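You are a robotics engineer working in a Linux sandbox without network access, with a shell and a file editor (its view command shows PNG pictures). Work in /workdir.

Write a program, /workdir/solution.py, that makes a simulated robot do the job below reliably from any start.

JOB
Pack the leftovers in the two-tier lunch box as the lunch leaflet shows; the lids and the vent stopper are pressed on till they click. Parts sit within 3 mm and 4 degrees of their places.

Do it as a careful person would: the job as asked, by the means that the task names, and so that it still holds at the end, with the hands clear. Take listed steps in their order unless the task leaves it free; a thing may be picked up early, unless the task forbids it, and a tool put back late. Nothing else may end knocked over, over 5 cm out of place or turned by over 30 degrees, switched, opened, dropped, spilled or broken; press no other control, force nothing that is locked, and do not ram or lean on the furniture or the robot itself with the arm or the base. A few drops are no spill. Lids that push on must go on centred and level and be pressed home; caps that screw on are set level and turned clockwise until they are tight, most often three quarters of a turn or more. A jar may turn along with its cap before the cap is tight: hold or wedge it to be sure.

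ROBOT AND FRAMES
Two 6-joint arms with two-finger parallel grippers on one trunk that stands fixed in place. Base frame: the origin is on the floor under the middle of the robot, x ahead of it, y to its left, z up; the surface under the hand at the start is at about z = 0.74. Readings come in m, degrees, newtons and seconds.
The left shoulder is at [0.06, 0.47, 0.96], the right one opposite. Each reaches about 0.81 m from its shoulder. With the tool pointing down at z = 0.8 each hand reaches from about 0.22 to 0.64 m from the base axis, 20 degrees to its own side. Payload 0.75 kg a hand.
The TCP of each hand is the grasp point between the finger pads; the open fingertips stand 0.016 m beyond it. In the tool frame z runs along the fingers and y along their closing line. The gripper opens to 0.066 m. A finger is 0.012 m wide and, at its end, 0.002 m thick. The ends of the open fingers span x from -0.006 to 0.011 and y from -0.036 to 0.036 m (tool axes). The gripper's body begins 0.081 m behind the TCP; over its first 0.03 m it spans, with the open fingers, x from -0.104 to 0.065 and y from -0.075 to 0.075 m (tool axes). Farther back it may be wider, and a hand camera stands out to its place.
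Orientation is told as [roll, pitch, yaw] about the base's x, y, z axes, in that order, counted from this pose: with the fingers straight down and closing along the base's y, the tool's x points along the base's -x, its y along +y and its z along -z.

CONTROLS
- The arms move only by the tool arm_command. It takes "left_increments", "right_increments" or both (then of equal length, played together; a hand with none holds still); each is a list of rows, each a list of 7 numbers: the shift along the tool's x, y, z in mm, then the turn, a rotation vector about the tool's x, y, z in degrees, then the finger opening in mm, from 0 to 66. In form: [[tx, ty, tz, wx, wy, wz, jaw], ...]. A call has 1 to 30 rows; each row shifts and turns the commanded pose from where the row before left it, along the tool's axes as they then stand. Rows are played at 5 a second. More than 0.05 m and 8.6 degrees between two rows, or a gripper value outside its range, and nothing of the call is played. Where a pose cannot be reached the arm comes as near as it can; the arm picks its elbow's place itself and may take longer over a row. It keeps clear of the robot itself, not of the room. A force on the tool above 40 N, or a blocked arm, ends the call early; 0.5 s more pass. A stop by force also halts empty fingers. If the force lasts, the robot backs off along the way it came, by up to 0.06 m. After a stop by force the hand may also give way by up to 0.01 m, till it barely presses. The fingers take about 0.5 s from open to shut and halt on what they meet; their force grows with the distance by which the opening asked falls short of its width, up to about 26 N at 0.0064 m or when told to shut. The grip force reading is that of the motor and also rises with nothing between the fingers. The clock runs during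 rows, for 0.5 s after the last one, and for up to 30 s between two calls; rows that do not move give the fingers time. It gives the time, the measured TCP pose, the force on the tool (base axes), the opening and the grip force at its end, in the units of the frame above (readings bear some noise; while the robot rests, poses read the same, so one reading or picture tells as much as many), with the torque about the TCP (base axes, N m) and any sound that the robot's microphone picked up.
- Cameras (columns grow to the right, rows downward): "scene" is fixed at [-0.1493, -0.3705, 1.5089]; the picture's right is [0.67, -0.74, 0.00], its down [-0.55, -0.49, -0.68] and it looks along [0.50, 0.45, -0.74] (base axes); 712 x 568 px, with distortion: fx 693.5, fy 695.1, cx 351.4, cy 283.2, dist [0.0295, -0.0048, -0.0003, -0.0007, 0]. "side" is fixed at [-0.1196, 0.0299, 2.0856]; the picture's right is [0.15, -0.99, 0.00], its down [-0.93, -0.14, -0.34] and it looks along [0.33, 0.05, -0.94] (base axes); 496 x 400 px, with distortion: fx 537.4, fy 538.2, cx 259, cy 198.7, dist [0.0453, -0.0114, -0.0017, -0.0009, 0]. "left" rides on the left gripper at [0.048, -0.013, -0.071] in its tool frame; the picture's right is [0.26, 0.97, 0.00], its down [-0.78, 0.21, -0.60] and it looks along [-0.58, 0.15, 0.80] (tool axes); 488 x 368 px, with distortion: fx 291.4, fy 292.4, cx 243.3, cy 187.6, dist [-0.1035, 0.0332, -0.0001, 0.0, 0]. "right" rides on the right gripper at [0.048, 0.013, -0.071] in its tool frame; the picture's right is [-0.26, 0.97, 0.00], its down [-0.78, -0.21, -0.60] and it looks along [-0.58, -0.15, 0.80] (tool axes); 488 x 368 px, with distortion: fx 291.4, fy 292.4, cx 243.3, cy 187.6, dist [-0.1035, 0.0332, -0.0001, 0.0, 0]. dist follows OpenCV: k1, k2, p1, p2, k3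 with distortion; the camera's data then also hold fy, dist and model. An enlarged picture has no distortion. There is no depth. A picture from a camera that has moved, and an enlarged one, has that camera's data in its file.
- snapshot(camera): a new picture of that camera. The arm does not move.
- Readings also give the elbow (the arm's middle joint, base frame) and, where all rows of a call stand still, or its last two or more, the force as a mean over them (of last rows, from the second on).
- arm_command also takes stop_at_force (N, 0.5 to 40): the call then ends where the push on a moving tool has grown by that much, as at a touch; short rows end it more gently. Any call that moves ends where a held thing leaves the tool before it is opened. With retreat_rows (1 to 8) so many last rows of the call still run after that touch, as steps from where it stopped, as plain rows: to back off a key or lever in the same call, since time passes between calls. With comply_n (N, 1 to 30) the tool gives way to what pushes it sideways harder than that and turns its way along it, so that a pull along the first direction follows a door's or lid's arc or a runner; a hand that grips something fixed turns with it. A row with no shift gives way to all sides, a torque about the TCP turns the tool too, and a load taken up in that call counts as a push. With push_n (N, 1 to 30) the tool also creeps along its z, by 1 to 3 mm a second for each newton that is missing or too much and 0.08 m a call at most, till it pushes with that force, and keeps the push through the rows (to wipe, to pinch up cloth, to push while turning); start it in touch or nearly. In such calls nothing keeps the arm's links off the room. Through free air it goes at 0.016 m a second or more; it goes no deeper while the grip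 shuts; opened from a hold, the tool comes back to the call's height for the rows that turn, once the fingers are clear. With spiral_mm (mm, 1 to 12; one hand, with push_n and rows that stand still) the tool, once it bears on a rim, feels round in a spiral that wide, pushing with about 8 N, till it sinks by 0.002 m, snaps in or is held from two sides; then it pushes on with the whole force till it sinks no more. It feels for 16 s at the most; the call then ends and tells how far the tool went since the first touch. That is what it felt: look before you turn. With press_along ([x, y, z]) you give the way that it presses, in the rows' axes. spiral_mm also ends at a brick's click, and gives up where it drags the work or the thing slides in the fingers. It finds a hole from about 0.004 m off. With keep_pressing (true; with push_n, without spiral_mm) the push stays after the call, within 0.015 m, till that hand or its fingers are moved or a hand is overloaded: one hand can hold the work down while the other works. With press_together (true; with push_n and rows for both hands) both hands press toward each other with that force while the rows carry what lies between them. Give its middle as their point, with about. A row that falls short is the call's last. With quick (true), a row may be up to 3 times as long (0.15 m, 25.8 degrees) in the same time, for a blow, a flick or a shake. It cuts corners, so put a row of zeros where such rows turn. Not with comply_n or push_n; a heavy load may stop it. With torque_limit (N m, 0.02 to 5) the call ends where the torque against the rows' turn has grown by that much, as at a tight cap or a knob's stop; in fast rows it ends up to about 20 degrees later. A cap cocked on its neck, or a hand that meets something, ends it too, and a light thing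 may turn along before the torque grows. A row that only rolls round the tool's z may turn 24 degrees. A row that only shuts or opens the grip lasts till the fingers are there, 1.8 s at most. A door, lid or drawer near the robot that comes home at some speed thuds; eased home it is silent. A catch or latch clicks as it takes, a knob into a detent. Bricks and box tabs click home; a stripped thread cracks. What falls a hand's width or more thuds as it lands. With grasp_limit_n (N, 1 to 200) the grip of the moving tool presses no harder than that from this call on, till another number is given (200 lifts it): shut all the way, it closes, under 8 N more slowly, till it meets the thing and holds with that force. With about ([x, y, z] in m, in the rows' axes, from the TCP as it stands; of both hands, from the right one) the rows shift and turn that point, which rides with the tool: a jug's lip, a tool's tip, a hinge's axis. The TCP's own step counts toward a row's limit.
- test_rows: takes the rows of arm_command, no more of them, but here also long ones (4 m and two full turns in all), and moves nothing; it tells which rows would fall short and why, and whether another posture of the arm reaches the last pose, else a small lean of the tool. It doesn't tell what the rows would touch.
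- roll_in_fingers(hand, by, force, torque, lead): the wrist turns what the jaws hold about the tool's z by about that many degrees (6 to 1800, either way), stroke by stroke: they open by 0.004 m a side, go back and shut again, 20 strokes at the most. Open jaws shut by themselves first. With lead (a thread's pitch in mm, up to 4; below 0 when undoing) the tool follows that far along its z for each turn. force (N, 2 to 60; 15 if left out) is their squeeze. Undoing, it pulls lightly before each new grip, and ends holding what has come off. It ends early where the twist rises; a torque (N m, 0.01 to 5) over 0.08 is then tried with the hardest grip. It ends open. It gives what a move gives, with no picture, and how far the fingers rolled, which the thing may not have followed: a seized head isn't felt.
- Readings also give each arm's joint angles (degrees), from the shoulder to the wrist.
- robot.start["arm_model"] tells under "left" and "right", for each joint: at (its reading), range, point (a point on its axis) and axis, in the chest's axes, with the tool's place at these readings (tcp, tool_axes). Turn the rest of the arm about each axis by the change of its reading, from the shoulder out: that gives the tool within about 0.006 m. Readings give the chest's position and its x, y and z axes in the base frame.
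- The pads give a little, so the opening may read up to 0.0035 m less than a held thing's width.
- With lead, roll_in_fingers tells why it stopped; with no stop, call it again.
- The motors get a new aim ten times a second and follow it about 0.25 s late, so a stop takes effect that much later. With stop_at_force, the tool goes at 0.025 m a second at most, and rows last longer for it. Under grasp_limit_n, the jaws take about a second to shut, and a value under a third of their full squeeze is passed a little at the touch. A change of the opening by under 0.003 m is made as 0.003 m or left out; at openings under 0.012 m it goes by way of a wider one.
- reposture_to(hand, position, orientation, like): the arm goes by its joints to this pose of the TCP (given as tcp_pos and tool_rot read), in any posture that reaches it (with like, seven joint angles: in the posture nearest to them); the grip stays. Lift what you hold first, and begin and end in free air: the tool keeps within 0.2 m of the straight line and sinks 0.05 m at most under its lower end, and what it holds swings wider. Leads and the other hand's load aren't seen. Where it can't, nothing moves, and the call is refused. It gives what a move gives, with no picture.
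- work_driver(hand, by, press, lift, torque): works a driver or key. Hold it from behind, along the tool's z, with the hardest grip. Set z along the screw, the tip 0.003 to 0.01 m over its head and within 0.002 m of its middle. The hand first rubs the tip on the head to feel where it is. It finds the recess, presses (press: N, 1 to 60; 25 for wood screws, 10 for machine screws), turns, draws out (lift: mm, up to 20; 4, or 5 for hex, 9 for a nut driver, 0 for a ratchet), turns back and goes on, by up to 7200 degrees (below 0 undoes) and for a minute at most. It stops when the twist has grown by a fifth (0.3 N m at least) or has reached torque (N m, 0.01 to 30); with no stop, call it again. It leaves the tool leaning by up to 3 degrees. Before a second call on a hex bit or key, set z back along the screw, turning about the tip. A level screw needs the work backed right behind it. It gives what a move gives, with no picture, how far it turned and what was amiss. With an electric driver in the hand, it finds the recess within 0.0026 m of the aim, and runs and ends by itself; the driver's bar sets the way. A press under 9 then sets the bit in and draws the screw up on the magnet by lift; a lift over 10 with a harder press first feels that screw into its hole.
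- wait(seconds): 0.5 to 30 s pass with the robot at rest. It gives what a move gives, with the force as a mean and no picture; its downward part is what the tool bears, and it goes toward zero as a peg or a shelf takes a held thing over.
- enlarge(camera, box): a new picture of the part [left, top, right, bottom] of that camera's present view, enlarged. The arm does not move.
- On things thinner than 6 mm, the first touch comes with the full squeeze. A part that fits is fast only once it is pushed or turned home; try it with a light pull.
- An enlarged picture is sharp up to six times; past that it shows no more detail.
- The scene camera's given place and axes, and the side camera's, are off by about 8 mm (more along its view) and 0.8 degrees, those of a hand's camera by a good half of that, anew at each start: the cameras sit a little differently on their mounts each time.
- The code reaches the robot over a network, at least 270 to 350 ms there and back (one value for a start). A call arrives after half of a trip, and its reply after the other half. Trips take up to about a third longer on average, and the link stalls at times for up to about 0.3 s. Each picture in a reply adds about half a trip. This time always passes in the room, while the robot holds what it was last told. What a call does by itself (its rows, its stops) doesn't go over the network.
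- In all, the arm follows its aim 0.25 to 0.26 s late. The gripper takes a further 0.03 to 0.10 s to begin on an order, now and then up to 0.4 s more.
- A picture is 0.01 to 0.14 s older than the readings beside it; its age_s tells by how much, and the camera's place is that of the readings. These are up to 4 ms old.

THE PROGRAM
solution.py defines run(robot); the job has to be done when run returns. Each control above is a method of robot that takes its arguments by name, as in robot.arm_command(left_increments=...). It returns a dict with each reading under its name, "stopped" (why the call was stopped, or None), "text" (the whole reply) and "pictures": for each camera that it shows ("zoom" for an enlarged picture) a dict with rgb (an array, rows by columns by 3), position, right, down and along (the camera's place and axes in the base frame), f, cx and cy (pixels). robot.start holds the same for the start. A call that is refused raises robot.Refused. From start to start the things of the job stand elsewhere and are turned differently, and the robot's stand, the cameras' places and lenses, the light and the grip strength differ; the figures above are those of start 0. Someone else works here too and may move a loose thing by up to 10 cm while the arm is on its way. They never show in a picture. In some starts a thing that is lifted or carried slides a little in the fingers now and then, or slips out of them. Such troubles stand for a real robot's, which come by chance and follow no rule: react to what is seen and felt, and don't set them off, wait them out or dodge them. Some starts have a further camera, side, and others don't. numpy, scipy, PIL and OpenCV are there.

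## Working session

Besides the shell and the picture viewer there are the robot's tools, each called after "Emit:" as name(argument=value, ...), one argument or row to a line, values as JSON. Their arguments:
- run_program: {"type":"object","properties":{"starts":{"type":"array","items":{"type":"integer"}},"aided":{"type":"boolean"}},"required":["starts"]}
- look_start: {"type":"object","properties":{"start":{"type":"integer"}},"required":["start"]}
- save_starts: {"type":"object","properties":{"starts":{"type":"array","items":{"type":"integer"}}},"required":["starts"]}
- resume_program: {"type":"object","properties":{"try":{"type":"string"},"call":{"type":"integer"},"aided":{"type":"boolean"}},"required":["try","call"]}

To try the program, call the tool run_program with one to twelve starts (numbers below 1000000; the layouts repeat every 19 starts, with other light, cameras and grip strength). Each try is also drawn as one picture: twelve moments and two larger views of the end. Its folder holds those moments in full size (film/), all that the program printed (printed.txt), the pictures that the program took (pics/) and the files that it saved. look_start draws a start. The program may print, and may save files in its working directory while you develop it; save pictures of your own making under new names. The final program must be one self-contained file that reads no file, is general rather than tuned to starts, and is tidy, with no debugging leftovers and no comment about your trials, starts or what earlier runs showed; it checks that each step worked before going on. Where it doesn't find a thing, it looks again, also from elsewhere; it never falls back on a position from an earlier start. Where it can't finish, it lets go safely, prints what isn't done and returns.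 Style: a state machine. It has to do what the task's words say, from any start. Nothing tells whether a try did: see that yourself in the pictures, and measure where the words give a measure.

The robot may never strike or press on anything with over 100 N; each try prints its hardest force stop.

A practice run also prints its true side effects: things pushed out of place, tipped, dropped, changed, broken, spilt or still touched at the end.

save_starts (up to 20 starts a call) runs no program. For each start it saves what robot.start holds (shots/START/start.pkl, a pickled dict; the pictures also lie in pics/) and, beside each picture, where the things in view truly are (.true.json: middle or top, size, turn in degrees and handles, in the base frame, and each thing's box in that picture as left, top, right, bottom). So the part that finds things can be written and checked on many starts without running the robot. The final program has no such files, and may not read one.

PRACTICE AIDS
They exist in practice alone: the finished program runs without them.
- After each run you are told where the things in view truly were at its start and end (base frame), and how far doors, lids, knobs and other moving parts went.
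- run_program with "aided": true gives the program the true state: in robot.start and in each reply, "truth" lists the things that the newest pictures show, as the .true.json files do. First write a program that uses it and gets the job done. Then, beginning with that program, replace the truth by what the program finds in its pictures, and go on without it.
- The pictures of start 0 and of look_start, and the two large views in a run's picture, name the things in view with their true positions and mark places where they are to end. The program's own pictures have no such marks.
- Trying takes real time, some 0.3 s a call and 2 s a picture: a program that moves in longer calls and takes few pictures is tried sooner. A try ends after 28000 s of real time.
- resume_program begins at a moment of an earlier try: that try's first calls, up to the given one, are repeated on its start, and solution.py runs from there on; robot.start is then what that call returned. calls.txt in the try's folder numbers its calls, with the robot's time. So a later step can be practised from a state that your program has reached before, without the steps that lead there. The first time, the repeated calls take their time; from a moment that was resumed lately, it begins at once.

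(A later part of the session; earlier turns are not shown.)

```bash
cd /workdir && cat src/55_scene.py src/60_planning.py src/70_eyes.py
```

```text
# ---------------------------------------------------------------- the scene

INVENTORY = {POT_LID: 2, PLUM: 2, SPINACH: 2, CUP: 2, CHICKEN: 2, LOWER_TIER: 1, BOX_LID: 1, UPPER_TIER: 1, POT: 2,
             RICE: 2, DIVIDER: 2, STOPPER: 1, TRAY: 1, MAT: 1, LEAFLET: 1}
DISTINCT = (POT_LID, PLUM, SPINACH, CUP, CHICKEN, LOWER_TIER, BOX_LID)
FIXTURES = (TRAY, MAT, LEAFLET, DECK)
NEAR_EDGE = 0.15
MARGINS = {LEAFLET: 6 * MM}


class Scene:
    """What stands on the table, as far as it has been seen."""

    def __init__(self):
        self.things = [Thing(DECK, np.eye(4))]
        self.carried = []

    def all_of(self, *kinds):
        return [thing for thing in self.things if thing.kind in kinds]

    def lacking(self):
        known = [thing.kind for thing in self.things + self.carried]
        return [kind for kind, count in INVENTORY.items() if known.count(kind) < count]

    def packed(self):
        return [thing for thing in self.things if thing.packed]

    def under(self, point, own=None):
        """The topmost tray or tier that has a point over its floor, or None."""
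        basins = [thing for thing in self.things if thing.kind.floor and thing is not own
                  and np.all(np.abs(apply(inverse(thing.pose), point)[:2]) < thing.kind.size[:2] / 2)
                  and thing.pose[2, 3] < point[2]]
        return max(basins, key=lambda thing: thing.pose[2, 3], default=None)

    def ground(self, point, own=None):
        basin = self.under(point, own)
        if basin is None:
            return TABLE_Z
        return basin.kind.floor + (TABLE_Z if basin.kind in FIXTURES else basin.pose[2, 3])

    def set_on_ground(self, thing):
        ground = TABLE_Z if thing.kind in FIXTURES else self.ground(thing.middle, thing)
        lowest = thing.points[:, 2].min() if tilt_of(thing.pose) > 45 * DEG else thing.pose[2, 3]
        thing.pose = raised(thing.pose, ground - lowest)

    def clearance(self, points, ignore=(), limit=12 * MM):
        """Distance from each point to the nearest thing, up to limit."""
        flat = points.reshape(-1, 3)
        room = np.minimum(flat[:, 2] - TABLE_Z + FLOOR_SLACK, limit)
        low, high = flat.min(0) - 2 * limit, flat.max(0) + 2 * limit
        for thing in self.things:
            corners = thing.points
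            if thing in ignore or np.any(corners.min(0) > high) or np.any(corners.max(0) < low):
                continue
            local, margin = apply(inverse(thing.pose), flat), MARGINS.get(thing.kind, 0.0)
            for least, most, offsets in thing.kind.solids:
                near = np.all((local > least - limit - margin) & (local < most + limit + margin), 1)
                room[near] = np.minimum(room[near], (local[near] @ DIRECTIONS.T - offsets).max(1) - margin)
        return room.reshape(points.shape[:-1])

    def free(self, outlines, own):
        """Which outlines, lying just over the ground, keep well away from the things and from the rims."""
        if not len(outlines):
            return np.zeros(0, bool)
        from_things = self.clearance(outlines + 20 * MM * UP, [own, *self.all_of(TRAY, MAT)], 22 * MM)
        from_small = self.clearance(outlines + 3 * MM * UP, [own, *self.all_of(TRAY, MAT)], 10 * MM)
        from_rims = self.clearance(outlines - MM * UP, [own], 7 * MM)
        return (from_things.min(1) > 21 * MM) & (from_small.min(1) > 9 * MM) & (from_rims.min(1) > 5 * MM)

    def taken(self, thing):
        """Whether a find is only a part of something that is known already."""
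        for other in self.things:
            if other.kind.colour == thing.kind.colour:
                local = apply(inverse(other.pose), thing.middle)
                if np.all(np.abs(local[:2]) < other.kind.size[:2] / 2 + 3 * MM) and abs(local[2]) < 60 * MM:
                    return True
        return False

    def locate(self, kind, views, middle=TABLE_MIDDLE, radius=TABLE_RADIUS, depth=2):
        """Things of a kind that the views show near middle, and that are not known otherwise; the surest first."""
        finds = []
        for rest in kind.rests:
            lying = tilt_of(rest) > 1
            turns = 8 if lying and not kind.period else 2 if kind.period == 2 * np.pi else 1
            wide = int(np.clip(kind.size[0] / (10 * MM), 8, 24))
            covers = self.all_of(BOX_LID, UPPER_TIER, DIVIDER) if kind is MAT else ()
            for where in patches(views, kind, rest, middle, radius, covers)[:6]:
                if where[0, 3] < NEAR_EDGE or self.taken(Thing(kind, where)):
                    continue
                trials = []
                for yaw in np.arange(turns) * 2 * np.pi / turns:
                    centre = apply(where, kind.middle)
                    thing = Thing(kind, pose(centre, turn(UP * yaw)) @ shifted(where, -centre))
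                    quality, seen = fit(thing, views, leeway(wide, depth, 15), (wide, wide // 2, 4, 3))
                    trials.append((quality * min(1.0, 0.5 + seen) * (0.9 if lying else 1.0), thing))
                finds.append(max(trials, key=lambda trial: trial[0]))
        return sorted(finds, key=lambda find: -find[0])

    def take_stock(self, views, kinds, least=0.5):
        """Adds the things of some kinds that are still lacking and that the views show."""
        for kind in [kind for kind in kinds if kind in self.lacking()]:
            for quality, thing in self.locate(kind, views):
                if quality > least and kind in self.lacking() and not self.taken(thing):
                    self.things.append(thing)

    def register(self, views, reaches):
        """Adjusts the things and the calibration of the arms to all views together."""
        things = [thing for thing in self.things if thing.kind is not DECK]
        for thing in things:
            self.set_on_ground(thing)
        beliefs = [Belief([thing], leeway(15, 0.5 if self.all_of(TRAY, MAT)[1:] else 2, 10)) for thing in things]
        for reach in reaches:
            sightings = [Sighting(view, thing, reach) for view in views for thing in things]
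            sightings = [s for s in sightings if s.seen > 0.25 and len(s.points) > 0.4 * s.visible]
            adjust(sightings, beliefs, {view.arm for view in views}, max(1.0, reach / 3), 2)


# ---------------------------------------------------------------- planning

RELEASE = 3.5 * MM  # the fingers let go with this much play
HOVER_ROOM = 14 * MM
RELAY_COST, BARE_TABLE_COST = 3.0, 3.0


def backed(tool, distance):
    """A tool pose, drawn back along the fingers."""
    return tool @ pose(-distance * UP)


def release_opening(hold):
    return max(hold.width + RELEASE, 13 * MM)


class Leg:
    """One carry by one arm. The thing, taken as its twin, is set down at place; last tells if that is its goal."""

    def __init__(self, arm, twin, grip, opening, place, cost):
        self.arm, self.twin, self.grip, self.opening, self.place, self.cost = arm, twin, grip, opening, place, cost
        self.last = True


class Planner:
    """Chooses arms, grips and ways."""

    def __init__(self, scene, arms):
        self.scene, self.arms = scene, arms

    def room(self, tools, gap, ignore=(), load=None):
        """Least distance from the hand, and the points of its load, to the things, for each tool pose."""
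        points, radii = hand_points(gap)
        if load is not None:
            points, radii = np.vstack([points, load]), np.r_[radii, np.zeros(len(load))]
        world = points @ np.swapaxes(tools[..., :3, :3], -1, -2) + tools[..., None, :3, 3]
        return (self.scene.clearance(world, ignore, 16 * MM) - radii).min(-1)

    def awkwardness(self, arm, tools, gap, ignore):
        """A cost for each tool pose, which is infinite where the arm cannot work from it."""
        lean = np.arccos(np.clip(-tools[..., 2, 2], -1, 1))
        wrist = tools[..., :3, 3] - arm.WRIST * tools[..., :3, 2] - arm.shoulder
        reach = np.maximum(np.linalg.norm(wrist, axis=-1), np.linalg.norm(wrist + 60 * MM * UP, axis=-1))
        roll = wrap(np.arctan2(-tools[..., 0, 1], tools[..., 1, 1]) - np.arctan2(wrist[..., 1], wrist[..., 0]))
        cost = (lean / (20 * DEG)) ** 2 + (np.maximum(reach - 0.555, 0) / 0.025) ** 2 + (roll / (170 * DEG)) ** 4
        cost[(lean > 55 * DEG) | (reach > arm.SPAN - 4 * MM) | (np.abs(roll) > 160 * DEG)] = np.inf
        possible = np.isfinite(cost)
        if possible.any():
            lifted = tools[possible] + (pose(25 * MM * UP) - np.eye(4))
            room = np.min([self.room(at, gap, ignore) for at in (tools[possible], backed(tools[possible], 50 * MM), lifted)], 0)
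            cost[possible] += np.where(room > 0.3 * MM, (np.maximum(5 * MM - room, 0) / (2.5 * MM)) ** 2, np.inf)
        return cost

    def options(self, arm, kind, where, gap, ignore):
        """Tool poses and their costs for a thing at a pose, by grip and twin."""
        tools = where @ np.array(kind.twins)[None] @ np.array(kind.hold.grips)[:, None]
        return tools, self.awkwardness(arm, tools, gap, ignore)

    def picks(self, arm, kind, where, ignore):
        """Like options, with a wide or else a narrow opening, which is returned too."""
        wide, narrow = min(WIDE_OPEN, kind.hold.width + 14 * MM), release_opening(kind.hold) + 2 * MM
        tools, costs = self.options(arm, kind, where, wide, ignore)
        tight = self.options(arm, kind, where, narrow, ignore)[1] + 1.5 if costs.max() > 1.5 else costs
        return tools, np.minimum(costs, tight), np.where(costs <= tight, wide, narrow)

    def places(self, arm, kind, where, ignore):
        opening = release_opening(kind.hold)
        tools, costs = self.options(arm, kind, where, opening, ignore)
        return tools, costs, np.full(costs.shape, opening)

    @staticmethod
    def best_leg(arm, kind, picks, places, bound=np.inf):
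        """The cheapest pair of a pick and a place with the same grip, or None if none costs less than bound."""
        while True:
            totals = picks[1].min(1) + places[1].min(1)
            grip = totals.argmin()
            if totals[grip] >= bound:
                return None
            pick, place = (grip, picks[1][grip].argmin()), (grip, places[1][grip].argmin())
            if not arm.reaches(picks[0][pick], picks[2][pick]):
                picks[1][pick] = np.inf
            elif not arm.reaches(places[0][place], places[2][place]):
                places[1][place] = np.inf
            else:
                return Leg(arm, kind.twins[pick[1]], kind.hold.grips[grip], picks[2][pick],
                           places[0][place] @ inverse(kind.hold.grips[grip]), totals[grip])

    def spots(self, thing, arms, goal, count=2):
        """Free places, well apart, where a thing can be left for some arms; best on the tray or the mat."""
        scene, kind = self.scene, thing.kind
        known = np.vstack([other.points[:, :2] for other in scene.things if other.kind not in (DECK, LEAFLET)])
        border = cv2.convexHull(known.astype(np.float32))
        grid = product(*(np.arange(low, high, 15 * MM) for low, high in zip(known.min(0), known.max(0))))
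        ranked = []
        for x, y in grid:
            reach = max(norm(arm.shoulder[:2] - (x, y)) for arm in arms)
            if reach < 0.68 and cv2.pointPolygonTest(border, (x, y), True) > kind.size[0] / 2:
                basin = scene.under((x, y, 1.0), thing)
                if basin is None or basin.kind in FIXTURES:
                    cost = max(reach, 0.52) + 0.05 * norm(thing.middle[:2] - (x, y))
                    ranked.append((cost, x, y, scene.ground((x, y, 1.0), thing)))
        ranked.sort()
        outline = kind.bulk * (1, 1, 0) + 5 * MM * UP
        found = []
        for yaw in yaw_of(goal) + np.arange(0, kind.period or 0.1, np.pi / 4):
            wheres = np.array([flat_pose(x, y, z, yaw) for _, x, y, z in ranked]).reshape(-1, 4, 4)
            points = outline @ wheres[:, :3, :3].transpose(0, 2, 1) + wheres[:, None, :3, 3]
            wheres = wheres[scene.free(points, thing)]
            bare = wheres[:, 2, 3] < TABLE_Z + MM
            for group in (wheres[~bare], wheres[bare]):
                for _ in range(count):
                    found += list(group[:1])
                    group = group[np.linalg.norm((group - group[:1])[:, :2, 3], axis=1) > 40 * MM]
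        return found

    def plan(self, thing, goal, bed=()):
        """The next leg that takes a thing toward its goal, or None. The fingers may touch the things in bed."""
        kind, ignore = thing.kind, [thing]
        picks = {arm: self.picks(arm, kind, thing.pose, ignore) for arm in self.arms}
        places = {arm: self.places(arm, kind, goal, [thing, *bed]) for arm in self.arms}
        upright = tilt_of(thing.pose) < 30 * DEG
        legs = [self.best_leg(arm, kind, picks[arm], places[arm]) for arm in self.arms if upright]
        best = min(filter(None, legs), key=lambda leg: leg.cost, default=None)
        for first, second in product(self.arms, repeat=2):
            least = picks[first][1].min() + places[second][1].min() + RELAY_COST
            for spot in self.spots(thing, (first, second), goal) if least < (best.cost if best else np.inf) else ():
                toll = RELAY_COST + BARE_TABLE_COST * (spot[2, 3] < TABLE_Z + MM)
                bound = (best.cost if best else np.inf) - toll
                if least - RELAY_COST >= bound:
                    continue
                onward = self.best_leg(second, kind, self.picks(second, kind, spot, ignore), places[second],
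                                       bound - picks[first][1].min())
                leg = onward and self.best_leg(first, kind, picks[first], self.places(first, kind, spot, ignore),
                                               bound - onward.cost)
                if leg:
                    best, leg.last = leg, False
                    leg.cost += onward.cost + toll
        return best

    def aside(self, arm, goal):
        """A free place where an arm can leave its load, or None."""
        thing, grip = arm.load, inverse(arm.held)
        places = np.array([spot @ twin for spot in self.spots(thing, [arm], goal) for twin in thing.kind.twins])
        opening = release_opening(thing.kind.hold)
        costs = self.awkwardness(arm, places.reshape(-1, 4, 4) @ grip, opening, ())
        return next((places[i] for i in costs.argsort() if costs[i] < np.inf and arm.reaches(places[i] @ grip, opening)),
                    None)

    def hover(self, tool, gap, load):
        """The lowest pose straight above a tool pose from which on the hand and its load stay well clear."""
        return self.first_clear([raised(tool, height) for height in np.arange(0, 160, 2) * MM], gap, load)

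    def stand_off(self, tool):
        """Likewise along the fingers, for the empty hand at any opening."""
        return self.first_clear([backed(tool, back) for back in np.arange(24, 160, 4) * MM], WIDE_OPEN, TIP[None])

    def first_clear(self, tools, gap, load):
        near = self.room(np.array(tools), gap, self.scene.all_of(DECK, LEAFLET), load) < HOVER_ROOM
        return tools[min(len(tools) - 1, np.flatnonzero(near).max(initial=-1) + 1)]

    def way(self, arm, target):
        """Joint readings that take the hand and its load over all things to a pose."""
        load = arm.load_points
        points = np.vstack([hand_points(WIDE_OPEN)[0], *([load] if arm.load else [])])
        skyline = max(thing.points[:, 2].max() for thing in self.scene.things if thing.kind not in FIXTURES)
        ways = []
        for inward, lift in product((0.0, 0.1, -0.08), (22 * MM, 60 * MM)):
            ends = [raised(end, max(0.0, skyline + lift - apply(end, points)[:, 2].min())) for end in (arm.tool, target)]
            corners = [ends[0], *(shifted(end, (-inward, 0, 0)) for end in ends if inward), ends[1]]
            try:
                rise, whole = len(arm.line(corners[:1], 35 * MM)), arm.line([*corners, target], 35 * MM)
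                across = whole[max(0, rise - 2):len(arm.line(corners, 35 * MM))]
            except OutOfReach:
                continue
            room = self.room(np.array([arm.true_tool(q) for q in across]), WIDE_OPEN, load=load).min()
            if room > 8 * MM:
                return whole
            ways.append((room, whole))
        room, whole = max(ways, key=lambda way: way[0], default=(-1.0, None))
        if room < 0:
            raise OutOfReach()
        return whole


# ---------------------------------------------------------------- looking from close by

class Eyes:
    """Takes series of pictures with a hand camera, and keeps the scene and the arm's calibration true to them."""

    def __init__(self, robot, scene):
        self.robot, self.scene = robot, scene
        self.arm, self.views, self.beliefs, self.sightings = None, [], [], []

    def picture(self, arm):
        height, width = self.robot.start["pictures"][arm.side]["rgb"].shape[:2]
        return self.robot.enlarge(camera=arm.side, box=[0, 0, width, height])["pictures"]["zoom"]

    def begin(self, arm, error=None, unsure=None, doubt=None):
        """Starts a series in one posture of the arm. The thing unsure may be off by doubt."""
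        arm.error = arm.expected = arm.surveyed if error is None else error
        arm.spread = arm.LOCAL_SPREAD * (1.0 if error is None else 0.4)
        self.arm, self.views = arm, []
        self.beliefs = [Belief([thing], doubt if thing is unsure else leeway(0.7, 0.3, 0.7))
                        for thing in self.scene.things if not thing.packed and thing.kind not in FIXTURES]
        if self.scene.packed():
            self.beliefs.append(Belief(self.scene.packed(), leeway(0.5 if error is None else 1.5, 0.1, 0.4)))

    def look(self):
        view = View(self.arm, self.picture(self.arm), self.scene.things)
        view.hide_fingers()
        if self.arm.load:
            self.fit_load(view)
        self.views.append(view)
        things = [thing for belief in self.beliefs for thing in belief.expected]
        for reach in (14, 7, 4, 3):
            self.sightings = [Sighting(view, thing, reach) for view in self.views for thing in things]
            things = list(dict.fromkeys(s.thing for s in self.sightings if s.visible))
            clear = [s for s in self.sightings if s.visible > 8 and len(s.points) > 0.4 * s.visible]
            adjust(clear, self.beliefs, [self.arm], max(1.0, reach / 3), 2)

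    def fit_load(self, view):
        """Finds how the thing in the fingers sits, and hides it in the view. Returns the agreement."""
        arm, thing = view.arm, view.arm.load
        tool, sway = arm.true_tool(view.q), thing.kind.hold.sway
        thing.pose = tool @ arm.held
        spread = np.r_[1.2 * MM, 0.4 * MM, 2.5 * MM, sway, sway, DEG if thing.kind.period else 0.0]
        view.things = ()
        result = fit(thing, [view], spread, (20, 10, 5, 4), tool @ pose(TIP / 2))
        view.things = self.scene.things
        arm.held = inverse(tool) @ thing.pose
        for body in thing.kind.bodies:
            local = apply(inverse(view.camera) @ thing.pose, body)
            view.cover(view.pixels(np.c_[local[:, :2], np.maximum(local[:, 2], 0.01)]), 3)
        return result

    def shows(self, *things):
        """Whether the newest view shows things where they should be; None if it sees too little of their places."""
        quality, seen = agreement([s for s in self.sightings if s.thing in things and s.view is self.views[-1]])
        return None if seen < 0.2 else quality > 0.45
```

```bash
cd /workdir && cut -c1-190 runs/017_start16/dev.txt | grep -v "settle" | head -230
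```

```text
> survey divider call 0 t=0
> choose divider call 36 t=88
> plan divider call 36 t=88
  leg left last cost 0.0 pick [ 0.    0.   -0.12] place [0.42 0.2  0.78] [  0.    -0.   -70.33] open 17 cpu 0.0
> preview divider call 36 t=88
  look 38 cal (0.1 -0.3 -0.2|-0.0 -0.0 0.0) box (0.1 0.1 -0.0|0.0 -0.0 -0.1) low:99/99 +9
  look 40 cal (0.1 -0.3 -0.3|-0.0 -0.0 0.0) box (0.0 0.1 -0.0|0.0 -0.0 -0.2) low:109/109 +8
> approach divider call 40 t=105
  look 42 cal (0.1 0.1 1.8|-0.0 -0.2 0.0) box (0.0 0.0 0.0|0.0 0.0 0.0) div:76/87 +1
  look 44 cal (0.4 0.1 2.4|-0.1 -0.3 -0.0) box (0.0 0.0 0.0|0.0 0.0 0.0) div:96/96 +0
> grasp divider call 44 t=111
  gap 1.8 33.3
> carry divider call 50 t=122
  load q0.93 seen0.37 (0.0 1.1 -4.6|-1.1 0.0 0.1) gap 1.8
  look 52 cal (0.2 -0.1 -0.6|0.1 -0.0 -0.0) box (-0.0 0.3 0.0|0.0 0.0 0.0) low:89/91 +3
    est [  0.9  -0.2 222.8] yaw -0.1 tilt 1.2 TRUE [  1.6   1.5 223. ] yaw 0 tilt 1 box [0.428, 0.175]
  load q0.98 seen0.36 (-0.0 1.4 -4.8|-1.3 -0.2 -0.2) gap 1.8
  look 54 cal (0.2 -0.0 -0.6|0.0 -0.0 0.0) box (0.0 0.1 0.0|0.0 0.0 0.0) low:72/72 +3
    est [ -0.8  -0.3 161.6] yaw 0.3 tilt 0.4 TRUE [ -0.6   1.3 162. ] yaw 0 tilt 1 box [0.428, 0.175]
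> set_down divider call 54 t=131
  down (0.4 -0.8 0.7|-0.1 -0.2 -0.1) F [ 1.  -1.6  0. ]
> release divider call 60 t=146
> check divider call 63 t=152
  look 64 cal (0.2 -0.1 -0.4|-0.0 -0.0 0.0) box (-0.8 0.3 0.0|0.0 -0.0 -0.1) div:83/90 low:101/101 +8
  look 66 cal (0.3 -0.1 -0.4|-0.0 -0.0 0.0) box (-0.7 0.4 0.0|0.0 0.0 -0.1) div:55/80 low:101/101 +9
  RESULT divider [ 0.6 -0.2  1.9] yaw 0.1 tilt 1.3 TRUE [0. 0. 4.] yaw 0 tilt 0 box [0.427, 0.176]
> tick_off divider call 66 t=156
> choose upper tier call 66 t=156
> plan upper tier call 66 t=156
  leg left last cost 0.1 pick [  0.     0.   -90.11] place [0.41 0.24 0.84] [-0.   -0.   19.41] open 16 cpu 0.0
> preview upper tier call 66 t=156
  look 68 cal (-0.6 -0.2 1.2|-0.2 0.0 -0.2) box (0.3 -0.4 -0.0|0.0 -0.0 -0.1) upp:30/30 low:92/92 +3
  look 70 cal (-0.4 -0.2 1.4|-0.2 0.1 -0.1) box (0.2 -0.5 -0.0|0.0 -0.0 -0.1) upp:29/30 low:96/96 +3
> approach upper tier call 70 t=162
  look 72 cal (0.7 -0.1 0.8|-0.1 -0.2 -0.1) box (-0.5 -0.2 0.0|-0.0 0.0 0.0) upp:95/95 low:18/19 +11
  look 74 cal (0.9 0.1 0.5|-0.1 -0.2 -0.1) box (-0.8 -0.4 0.0|-0.0 0.0 -0.0) upp:106/108 low:20/22 +11
> grasp upper tier call 74 t=169
  gap 2.2 33.0
> carry upper tier call 79 t=179
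  load q0.00 seen0.00 (0.0 0.0 -0.0|-0.0 -0.0 0.0) gap 2.2
  look 81 cal (-0.6 -0.2 1.2|-0.2 0.1 -0.1) box (0.0 0.0 0.0|0.0 0.0 0.0)  +2
    est [  0.2   0.2 260.4] yaw -0.1 tilt 0.2 TRUE [  4.1  -0.4 257. ] yaw 0 tilt 1 box [0.427, 0.176]
  load q0.00 seen0.00 (0.0 -0.0 -0.0|-0.0 0.0 -0.0) gap 2.2
  look 83 cal (-0.4 -0.3 1.2|-0.2 0.1 -0.1) box (0.0 0.0 0.0|0.0 0.0 0.0)  +2
    est [  1.    0.5 204.6] yaw -0.0 tilt 0.3 TRUE [  4.1  -0.4 201. ] yaw 0 tilt 1 box [0.427, 0.176]
> set_down upper tier call 83 t=190
  down (1.0 -0.3 2.0|-0.1 -0.3 -0.1) F [ 2.1 -0.9  5.7]
> release upper tier call 87 t=203
> check upper tier call 90 t=209
  look 91 cal (-0.5 -0.5 1.2|-0.2 0.1 -0.2) box (0.0 0.0 0.0|0.0 0.0 0.0) upp:101/106 low:0/83 +2
  look 93 cal (-0.6 -0.4 1.0|-0.1 0.1 -0.2) box (0.0 0.0 0.0|0.0 0.0 0.0) upp:88/94 low:0/85 +2
  RESULT upper tier [ 1.7 -0.3 48.3] yaw -0.3 tilt 1.4 TRUE [ 0.9 -0.3 48. ] yaw 0 tilt 0 box [0.429, 0.177]
> tick_off upper tier call 93 t=212
> choose divider call 93 t=212
> plan divider call 93 t=212
  leg left last cost 0.0 pick [ 0.    0.   -0.62] place [0.42 0.2  0.83] [  0.    -0.   -70.69] open 17 cpu 0.1
> preview divider call 94 t=212
  look 96 cal (-0.4 -0.1 0.4|0.1 -0.1 0.0) box (0.7 0.5 -0.0|-0.0 0.0 0.7) low:0/81 upp:91/99 +9
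  look 98 cal (-0.3 -0.2 -0.5|-0.0 -0.0 0.1) box (1.0 0.7 -0.0|0.0 0.0 0.5) low:0/85 upp:98/102 +9
> approach divider call 98 t=219
  look 100 cal (-0.6 0.5 0.8|0.0 0.1 -0.0) box (0.0 0.0 0.0|0.0 0.0 0.0) div:78/88 +1
  look 102 cal (-0.4 0.9 1.7|0.1 -0.0 -0.1) box (0.0 0.0 0.0|0.0 0.0 0.0) div:85/96 +1
> grasp divider call 102 t=225
  gap 0.0 24.7
> carry divider call 107 t=234
  load q0.00 seen0.39 (-0.0 0.0 0.0|-0.0 -0.0 0.0) gap 0.0
  look 109 cal (-0.3 -0.4 -0.7|-0.0 0.0 0.1) box (-0.0 0.1 0.0|0.0 0.0 -0.2) low:0/66 upp:87/93 +3
    est [ -1.   -0.4 271.6] yaw 0.1 tilt 0.3 TRUE [0. 0. 4.] yaw 0 tilt 0 box [0.429, 0.177]
  load q0.00 seen0.39 (-0.0 -0.0 0.0|-0.0 -0.0 -0.0) gap 0.0
  look 111 cal (-0.3 -0.2 -0.8|-0.0 -0.0 0.1) box (0.1 -0.0 0.0|0.0 0.0 0.1) low:0/79 upp:70/72 +3
    est [ -1.    0.4 214.4] yaw -0.1 tilt 0.0 TRUE [0. 0. 4.] yaw 0 tilt 0 box [0.429, 0.177]
> set_down divider call 111 t=240
  down (-0.6 0.1 -0.9|0.0 -0.1 0.0) F [-1.6  2.3 -0.8]
> release divider call 114 t=246
> check divider call 117 t=252
  look 118 cal (-0.1 -0.2 -0.7|-0.0 -0.0 0.1) box (0.5 0.1 0.0|0.0 0.0 -0.2) div:0/88 low:0/79 upp:95/101 +9
  look 120 cal (-0.1 -0.3 -0.6|-0.0 -0.0 0.1) box (0.2 -0.1 -0.0|0.0 0.0 0.0) div:0/80 low:0/78 upp:93/99 +9
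  RESULT divider [-0.2  0.2 56.5] yaw -0.0 tilt 0.0 TRUE [0. 0. 4.] yaw 0 tilt 0 box [0.429, 0.177]
> tick_off divider call 120 t=255
> choose sauce pot call 120 t=255
> plan sauce pot call 120 t=255
  leg left last cost 1.0 pick [ -0.   -10.    16.03] place [0.39 0.13 0.83] [  0.   -10.   -70.04] open 52 cpu 0.5
> preview sauce pot call 120 t=255
  look 122 cal (0.2 -0.0 -0.3|0.0 0.0 -0.0) box (-0.3 0.4 -0.0|-0.0 -0.0 0.3) sau:24/24 low:0/66 upp:85/100 div:0/53 +11
  look 124 cal (0.0 -0.1 -0.4|0.0 0.0 -0.0) box (-0.2 0.4 -0.0|-0.0 -0.0 -0.0) sau:24/24 low:0/80 upp:85/114 div:0/64 +10
> approach sauce pot call 124 t=261
  look 126 cal (0.1 -0.4 0.1|-0.1 0.0 -0.2) box (-0.1 0.2 0.0|0.0 -0.0 -0.0) sau:29/29 low:0/30 upp:32/35 div:0/52 +7
  look 128 cal (0.4 -0.3 0.1|-0.2 0.1 -0.2) box (-0.2 0.3 0.0|0.0 0.0 -0.1) sau:35/35 low:0/23 div:0/11 upp:12/17 div:0/30 +5
> grasp sauce pot call 128 t=269
  gap 36.2 6.1
> carry sauce pot call 135 t=283
  load q0.38 seen0.75 (0.0 0.3 1.8|0.0 0.0 0.0) gap 36.2
  look 137 cal (0.0 -0.4 -0.6|-0.0 0.0 -0.0) box (-0.5 -0.1 -0.0|0.0 0.0 0.5) low:0/66 upp:94/100 div:0/53 +6
    est [-51.4 -21.1 266.7] yaw -0.3 tilt 0.3 TRUE [-51.5 -21.7 268. ] yaw 22 tilt 0 box [0.429, 0.177]
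  load q0.49 seen0.78 (-0.2 0.7 2.2|0.0 -0.0 0.0) gap 36.2
  look 139 cal (0.0 -0.3 -0.7|-0.0 0.0 0.0) box (0.0 -0.2 0.0|0.0 0.0 0.1) low:0/79 upp:88/100 div:0/63 +7
    est [-50.5 -30.9 213.3] yaw 0.3 tilt 0.1 TRUE [-50.5 -30.6 215. ] yaw 22 tilt 0 box [0.429, 0.177]
> set_down sauce pot call 139 t=293
  down (-1.0 0.8 -0.2|0.1 0.1 -0.1) F [-2.3  1.4 -1.4]
> release sauce pot call 146 t=310
> check sauce pot call 149 t=315
  look 150 cal (0.1 -0.2 -0.8|0.0 0.0 0.0) box (-0.3 1.1 -0.0|0.0 0.0 -0.0) sau:27/34 low:0/81 upp:111/123 div:0/75 +9
  look 152 cal (0.1 -0.3 -0.8|0.0 0.0 -0.0) box (-0.3 1.2 -0.0|0.0 0.0 0.1) sau:19/29 low:0/67 upp:100/108 div:0/63 +10
  RESULT sauce pot [-52.2 -30.   56.9] yaw -0.0 tilt 0.0 TRUE [-53.3 -29.5  58. ] yaw 22 tilt 0 box [0.429, 0.177]
> tick_off sauce pot call 152 t=318
> choose pot lid call 152 t=318
> plan pot lid call 152 t=318
  leg left last cost 7.8 pick [ -0. -36. -75.] place [0.39 0.13 0.83] [  0.   -36.   -99.99] open 59 cpu 2.3
> preview pot lid call 154 t=322
  look 156 cal (0.2 -0.2 -1.3|0.1 0.0 0.1) box (0.0 0.0 0.0|0.0 0.0 0.0) pot:21/21 +13
  look 158 cal (0.0 -0.3 -1.4|0.1 0.0 0.1) box (0.0 0.0 0.0|0.0 0.0 0.0) pot:20/20 +13
> approach pot lid call 158 t=329
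  look 160 cal (0.2 0.1 -0.3|-0.0 0.1 0.1) box (0.0 0.0 0.0|0.0 0.0 0.0) pot:33/35 +9
  look 162 cal (0.2 0.1 -0.1|-0.0 0.0 0.0) box (0.0 0.0 0.0|0.0 0.0 0.0) pot:35/42 +9
> grasp pot lid call 162 t=335
  gap 44.0 8.3
> carry pot lid call 169 t=349
  load q0.91 seen0.78 (1.3 0.8 0.4|-0.0 -0.0 -0.0) gap 44.0
  look 171 cal (0.2 -0.3 -1.5|0.2 0.1 0.1) box (0.0 0.0 0.0|0.0 0.0 0.0)  +10
    est [-35.8  -1.  274.4] yaw -30.0 tilt 0.2 
  load q0.97 seen0.78 (1.0 0.9 1.0|-0.0 -0.0 -0.0) gap 44.0
  look 173 cal (0.0 -0.2 -1.4|0.2 0.0 0.1) box (0.0 0.0 0.0|0.0 0.0 0.0)  +11
    est [-53.1 -29.7 231.9] yaw -30.1 tilt 0.1 
> set_down pot lid call 173 t=357
  down (1.3 -1.6 4.3|-0.7 -0.3 0.4) F [-1.4  0.6  6.5]
> release pot lid call 180 t=379
> check pot lid call 183 t=385
  look 184 cal (0.0 -0.1 -1.4|0.1 0.1 0.1) box (0.4 -1.0 0.0|0.0 -0.0 -0.3) pot:41/41 low:0/80 upp:107/115 div:0/57 sau:0/28 +12
  look 186 cal (0.2 -0.1 -1.5|0.1 0.1 0.1) box (0.4 -0.9 0.0|0.0 -0.0 -0.2) pot:35/35 low:0/63 upp:90/103 div:0/47 sau:0/24 +12
  RESULT pot lid [-53.3 -33.4  75.6] yaw -28.5 tilt 0.0 
> press pot lid call 186 t=389
  push 191 [2, 4, 4] (0.7 -0.2 -0.2|-0.1 -0.3 0.0) z 848.1 F [-0.1 -1.1  8.1]
  push 192 [7, 9, 9] (0.3 0.0 -0.4|-0.2 -0.1 0.0) z 847.8 F [ 1.7 -2.  11.1]
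  push 193 [12, 14, 14] (0.4 0.2 -0.1|-0.1 -0.0 0.4) z 847.6 F [-1.5  0.4 12.4]
  push 194 [17, 19, 19] (0.4 0.2 -0.0|-0.1 -0.1 0.1) z 847.7 F [ 1.5 -0.8 13.4]
  push 195 [22, 24, 24] (0.4 0.2 -0.2|-0.0 -0.2 0.1) z 847.4 F [ 0.5  0.4 15.4]
  push 196 [26, 28, 28] (0.1 0.1 -0.4|0.1 -0.4 -0.0) z 847.0 F [ 0.6 -1.4 16.3]
  TEXT 197 ['heard: snap']
  push 197 [30, 32, 32] (-0.1 0.5 -0.3|0.2 -0.4 -0.0) z 846.7 F [ 0.6 -1.7 15.8]
  push 198 [20, 10, 0] (0.1 -0.2 0.4|0.0 0.0 0.1) z 847.1 F [-1.2  0.5  4.4]
> recheck pot lid call 200 t=416
  look 201 cal (0.1 -0.0 -1.5|0.1 0.1 0.1) box (-0.3 -0.0 -0.0|0.0 -0.0 -0.1) pot:43/43 low:0/69 upp:99/104 div:0/51 sau:0/30 +12
  look 203 cal (0.2 -0.0 -1.5|0.1 0.2 0.1) box (-0.3 0.1 -0.0|0.0 -0.0 -0.1) pot:36/36 low:0/60 upp:86/100 div:0/42 sau:0/25 +12
  RESULT pot lid [-53.4 -31.2  74.6] yaw -28.9 tilt 0.0 
> tick_off pot lid call 203 t=419
> choose lid call 203 t=419
> plan lid call 203 t=419
  leg left last cost 0.1 pick [  0.     0.   -90.45] place [0.43 0.18 0.86] [ 0.   -0.   19.66] open 36 cpu 0.0
> preview lid call 203 t=419
  look 205 cal (-0.4 -0.5 -0.6|0.0 0.1 -0.1) box (0.1 -0.3 -0.0|0.0 0.0 0.2) lid:82/83 low:0/77 upp:94/102 div:0/82 +0
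  look 207 cal (-0.1 -0.3 -0.2|-0.0 -0.0 0.0) box (0.1 -0.3 -0.0|0.0 0.0 0.2) lid:70/71 low:0/90 upp:94/110 div:0/91 +0
> approach lid call 207 t=425
  look 209 cal (-0.6 0.2 -0.7|0.1 0.1 0.1) box (0.4 -0.3 0.0|-0.0 0.0 0.6) lid:103/103 low:0/37 div:0/19 upp:40/52 div:0/53 sau:0/24 +13
  look 211 cal (-0.6 0.4 -1.1|0.0 0.2 0.1) box (0.4 -0.5 0.0|0.0 0.0 0.9) lid:113/113 low:0/35 div:0/20 upp:41/52 div:0/48 sau:0/24 +10
> grasp lid call 211 t=431
  gap 21.2 33.4
> carry lid call 216 t=442
  load q0.95 seen0.18 (-0.7 0.5 0.1|-1.0 -0.4 0.2) gap 21.2
  look 218 cal (-0.1 -0.3 -0.2|-0.0 -0.0 0.0) box (0.0 0.0 0.0|0.0 0.0 0.0)  +0
    est [  3.3  -0.1 304.3] yaw -0.1 tilt 1.0 
  load q0.89 seen0.19 (-1.0 0.6 0.1|-0.9 -0.3 0.3) gap 21.2
  look 220 cal (-0.1 -0.3 -0.2|-0.0 -0.0 0.0) box (0.0 0.0 0.0|0.0 0.0 0.0)  +0
    est [  2.3  -0.5 247.5] yaw -0.0 tilt 0.3 
> set_down lid call 220 t=450
  down (0.8 -0.9 5.5|-0.3 -0.4 -0.1) F [-4.1  3.6  0. ]
> release lid call 230 t=475
> check lid call 233 t=482
  look 234 cal (-0.6 -0.2 -1.8|0.2 0.2 -0.0) box (1.0 -0.4 0.0|0.0 0.0 0.1) lid:110/111 upp:82/109 div:0/34 +0
  look 236 cal (0.1 -0.8 -1.2|-0.0 0.1 0.0) box (2.2 -1.5 0.0|0.0 0.0 0.2) lid:102/103 upp:92/102 div:0/31 +1
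  RESULT lid [ 0.8  0.6 94.7] yaw -0.5 tilt 1.9 
> press lid call 236 t=485
  push 242 [2, 4, 4] (0.1 -0.2 -0.6|-0.2 -0.0 -0.1) z 867.3 F [-0.5  1.2  4.4]
  push 243 [7, 9, 9] (0.0 -0.0 -0.2|-0.2 -0.0 -0.1) z 867.1 F [ 2.1 -2.5 10. ]
  push 244 [12, 14, 14] (-1.1 0.8 -2.5|0.0 0.3 -0.1) z 864.7 F [-0.4 -0.3  9.1]
  push 245 [17, 19, 19] (-0.8 0.7 -0.1|0.1 0.2 -0.1) z 864.6 F [-2.2  2.  12.7]
  push 246 [22, 24, 24] (-0.8 0.7 -0.1|0.1 0.2 -0.1) z 864.5 F [ 0.7 -0.3 14.4]
  TEXT 247 ['heard: snap']
  push 247 [26, 28, 28] (-1.0 1.1 -0.7|0.1 0.2 -0.1) z 863.8 F [ 0.6  0.2 16.3]
  push 248 [30, 32, 32] (-0.9 1.0 -0.0|0.1 0.2 -0.1) z 863.8 F [-3.   2.5 18.6]
  push 249 [20, 10, 0] (-0.1 0.1 0.3|-0.0 -0.0 -0.0) z 864.1 F [-2.2  1.   2.1]
> recheck lid call 251 t=516
  look 252 cal (0.3 -0.9 -1.4|-0.1 0.0 0.1) box (-0.7 1.0 0.0|0.0 -0.0 -0.6) lid:113/114 upp:93/111 div:0/36 +0
  look 254 cal (0.5 -1.0 -1.6|-0.1 0.0 0.1) box (-0.8 0.8 0.0|0.0 -0.0 -0.7) lid:102/102 upp:92/100 div:0/34 +0
  RESULT lid [ 0.7  0.6 92.8] yaw -0.7 tilt 1.4 
> tick_off lid call 254 t=519
> choose vent stopper call 254 t=519
> search vent stopper call 254 t=519
  look 257 cal (-0.1 0.1 -0.6|-0.0 0.0 0.1) box (0.0 0.0 0.0|0.0 0.0 0.0) div:0/13 +11
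  look 259 cal (-0.2 -0.3 -0.2|-0.1 0.0 0.1) box (0.0 0.0 0.0|0.0 0.0 0.0)  +4
  look 261 cal (-0.2 -0.3 -0.4|-0.1 0.1 0.0) box (0.0 0.0 0.0|0.0 0.0 0.0)  +6
> plan vent stopper call 261 t=535
  leg right relay cost 4.1 pick [  0.  -10.   72.1] place [0.4  0.   0.77] [  0.  -10.   50.3] open 35 cpu 3.1
> approach vent stopper call 269 t=543
  look 271 cal (0.1 0.6 -1.3|-0.2 -0.1 0.1) box (0.1 0.6 0.0|-0.0 0.0 -0.5) ven:20/24 div:0/12 upp:0/31 div:0/19 lid:50/69 +10
  look 273 cal (-0.4 0.6 -1.5|-0.2 -0.2 0.1) box (0.2 0.7 0.1|-0.0 0.0 -0.7) ven:21/24 div:0/11 upp:0/24 div:0/19 lid:47/74 +10
> grasp vent stopper call 273 t=550
  gap 19.6 6.7
> carry vent stopper call 280 t=563
  load q0.97 seen0.58 (0.6 -0.7 -1.5|0.0 0.0 0.0) gap 19.6
  look 282 cal (-0.6 -0.1 0.1|-0.1 -0.0 0.2) box (0.2 0.3 0.0|-0.0 0.0 0.3) lid:49/52 +4
  load q0.97 seen0.58 (-0.1 -0.5 0.1|0.0 0.0 0.0) gap 19.6
  look 284 cal (-0.8 -0.2 -0.4|-0.2 -0.1 0.3) box (0.4 0.4 -0.0|-0.0 0.0 0.2) lid:28/36 +4
> set_down vent stopper call 284 t=572
  down (0.6 0.6 0.8|0.1 -0.2 -0.1) F [ 3.8  4.3 -0.1]
> release vent stopper call 290 t=587
> plan vent stopper call 293 t=593
  leg left last cost 0.6 pick [  0.  -10.  -69.7] place [0.43 0.17 0.89] [  0.   -10.   -10.25] open 35 cpu 0.8
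> preview vent stopper call 293 t=594
  look 296 cal (-0.2 -0.1 -0.3|-0.0 0.1 -0.1) box (0.0 -0.3 0.0|0.0 -0.0 0.4) upp:81/88 div:0/21 lid:90/90 +3
  look 298 cal (0.1 -0.1 -0.9|-0.1 0.1 -0.1) box (0.0 -0.5 0.0|0.0 -0.0 0.5) upp:86/105 div:0/22 lid:108/108 +3
> approach vent stopper call 298 t=603
  look 300 cal (-0.3 -0.2 0.1|-0.1 0.2 0.4) box (0.0 0.0 0.0|0.0 0.0 0.0) ric:7/15 ven:21/24 +10
  look 302 cal (-0.4 -0.4 0.1|-0.1 0.1 0.4) box (0.0 0.0 0.0|0.0 0.0 0.0) ven:20/24 +10
> grasp vent stopper call 302 t=610
  gap 19.6 7.7
> carry vent stopper call 308 t=623
  load q1.00 seen0.58 (1.3 0.6 -0.0|-0.0 -0.0 -0.0) gap 19.6
  look 310 cal (0.2 -0.3 -1.1|-0.1 0.2 -0.1) box (-0.2 -0.1 0.0|0.0 -0.0 0.0) upp:76/86 div:0/18 lid:89/90 +3
    est [ -7.4   6.7 334.5] yaw -29.8 tilt 0.2 
  load q0.96 seen0.56 (1.2 0.7 0.1|-0.0 -0.0 -0.0) gap 19.6
  look 312 cal (0.2 -0.2 -1.3|-0.1 0.2 -0.0) box (-0.3 -0.2 0.0|0.0 -0.0 0.1) upp:78/98 div:0/26 lid:100/100 +3
    est [  0.5   1.1 278.8] yaw -29.9 tilt 0.1 
> set_down vent stopper call 312 t=632
  down (0.8 -0.0 2.8|-0.2 -0.4 -0.2) F [-0.5  1.9  2.5]
> release vent stopper call 318 t=653
> check vent stopper call 321 t=660
  look 322 cal (0.1 -0.2 -1.5|-0.1 0.2 0.1) box (0.7 -0.9 0.0|-0.0 0.0 0.1) ven:23/24 upp:86/109 div:0/32 lid:111/113 +3
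  look 324 cal (0.3 -0.4 -1.5|-0.1 0.3 0.0) box (0.8 -0.9 0.0|0.0 0.0 0.1) ven:24/24 upp:80/93 div:0/32 lid:95/95 +4
  RESULT vent stopper [  3.1  -0.2 120.7] yaw -30.0 tilt 0.0 
> press vent stopper call 324 t=664
```

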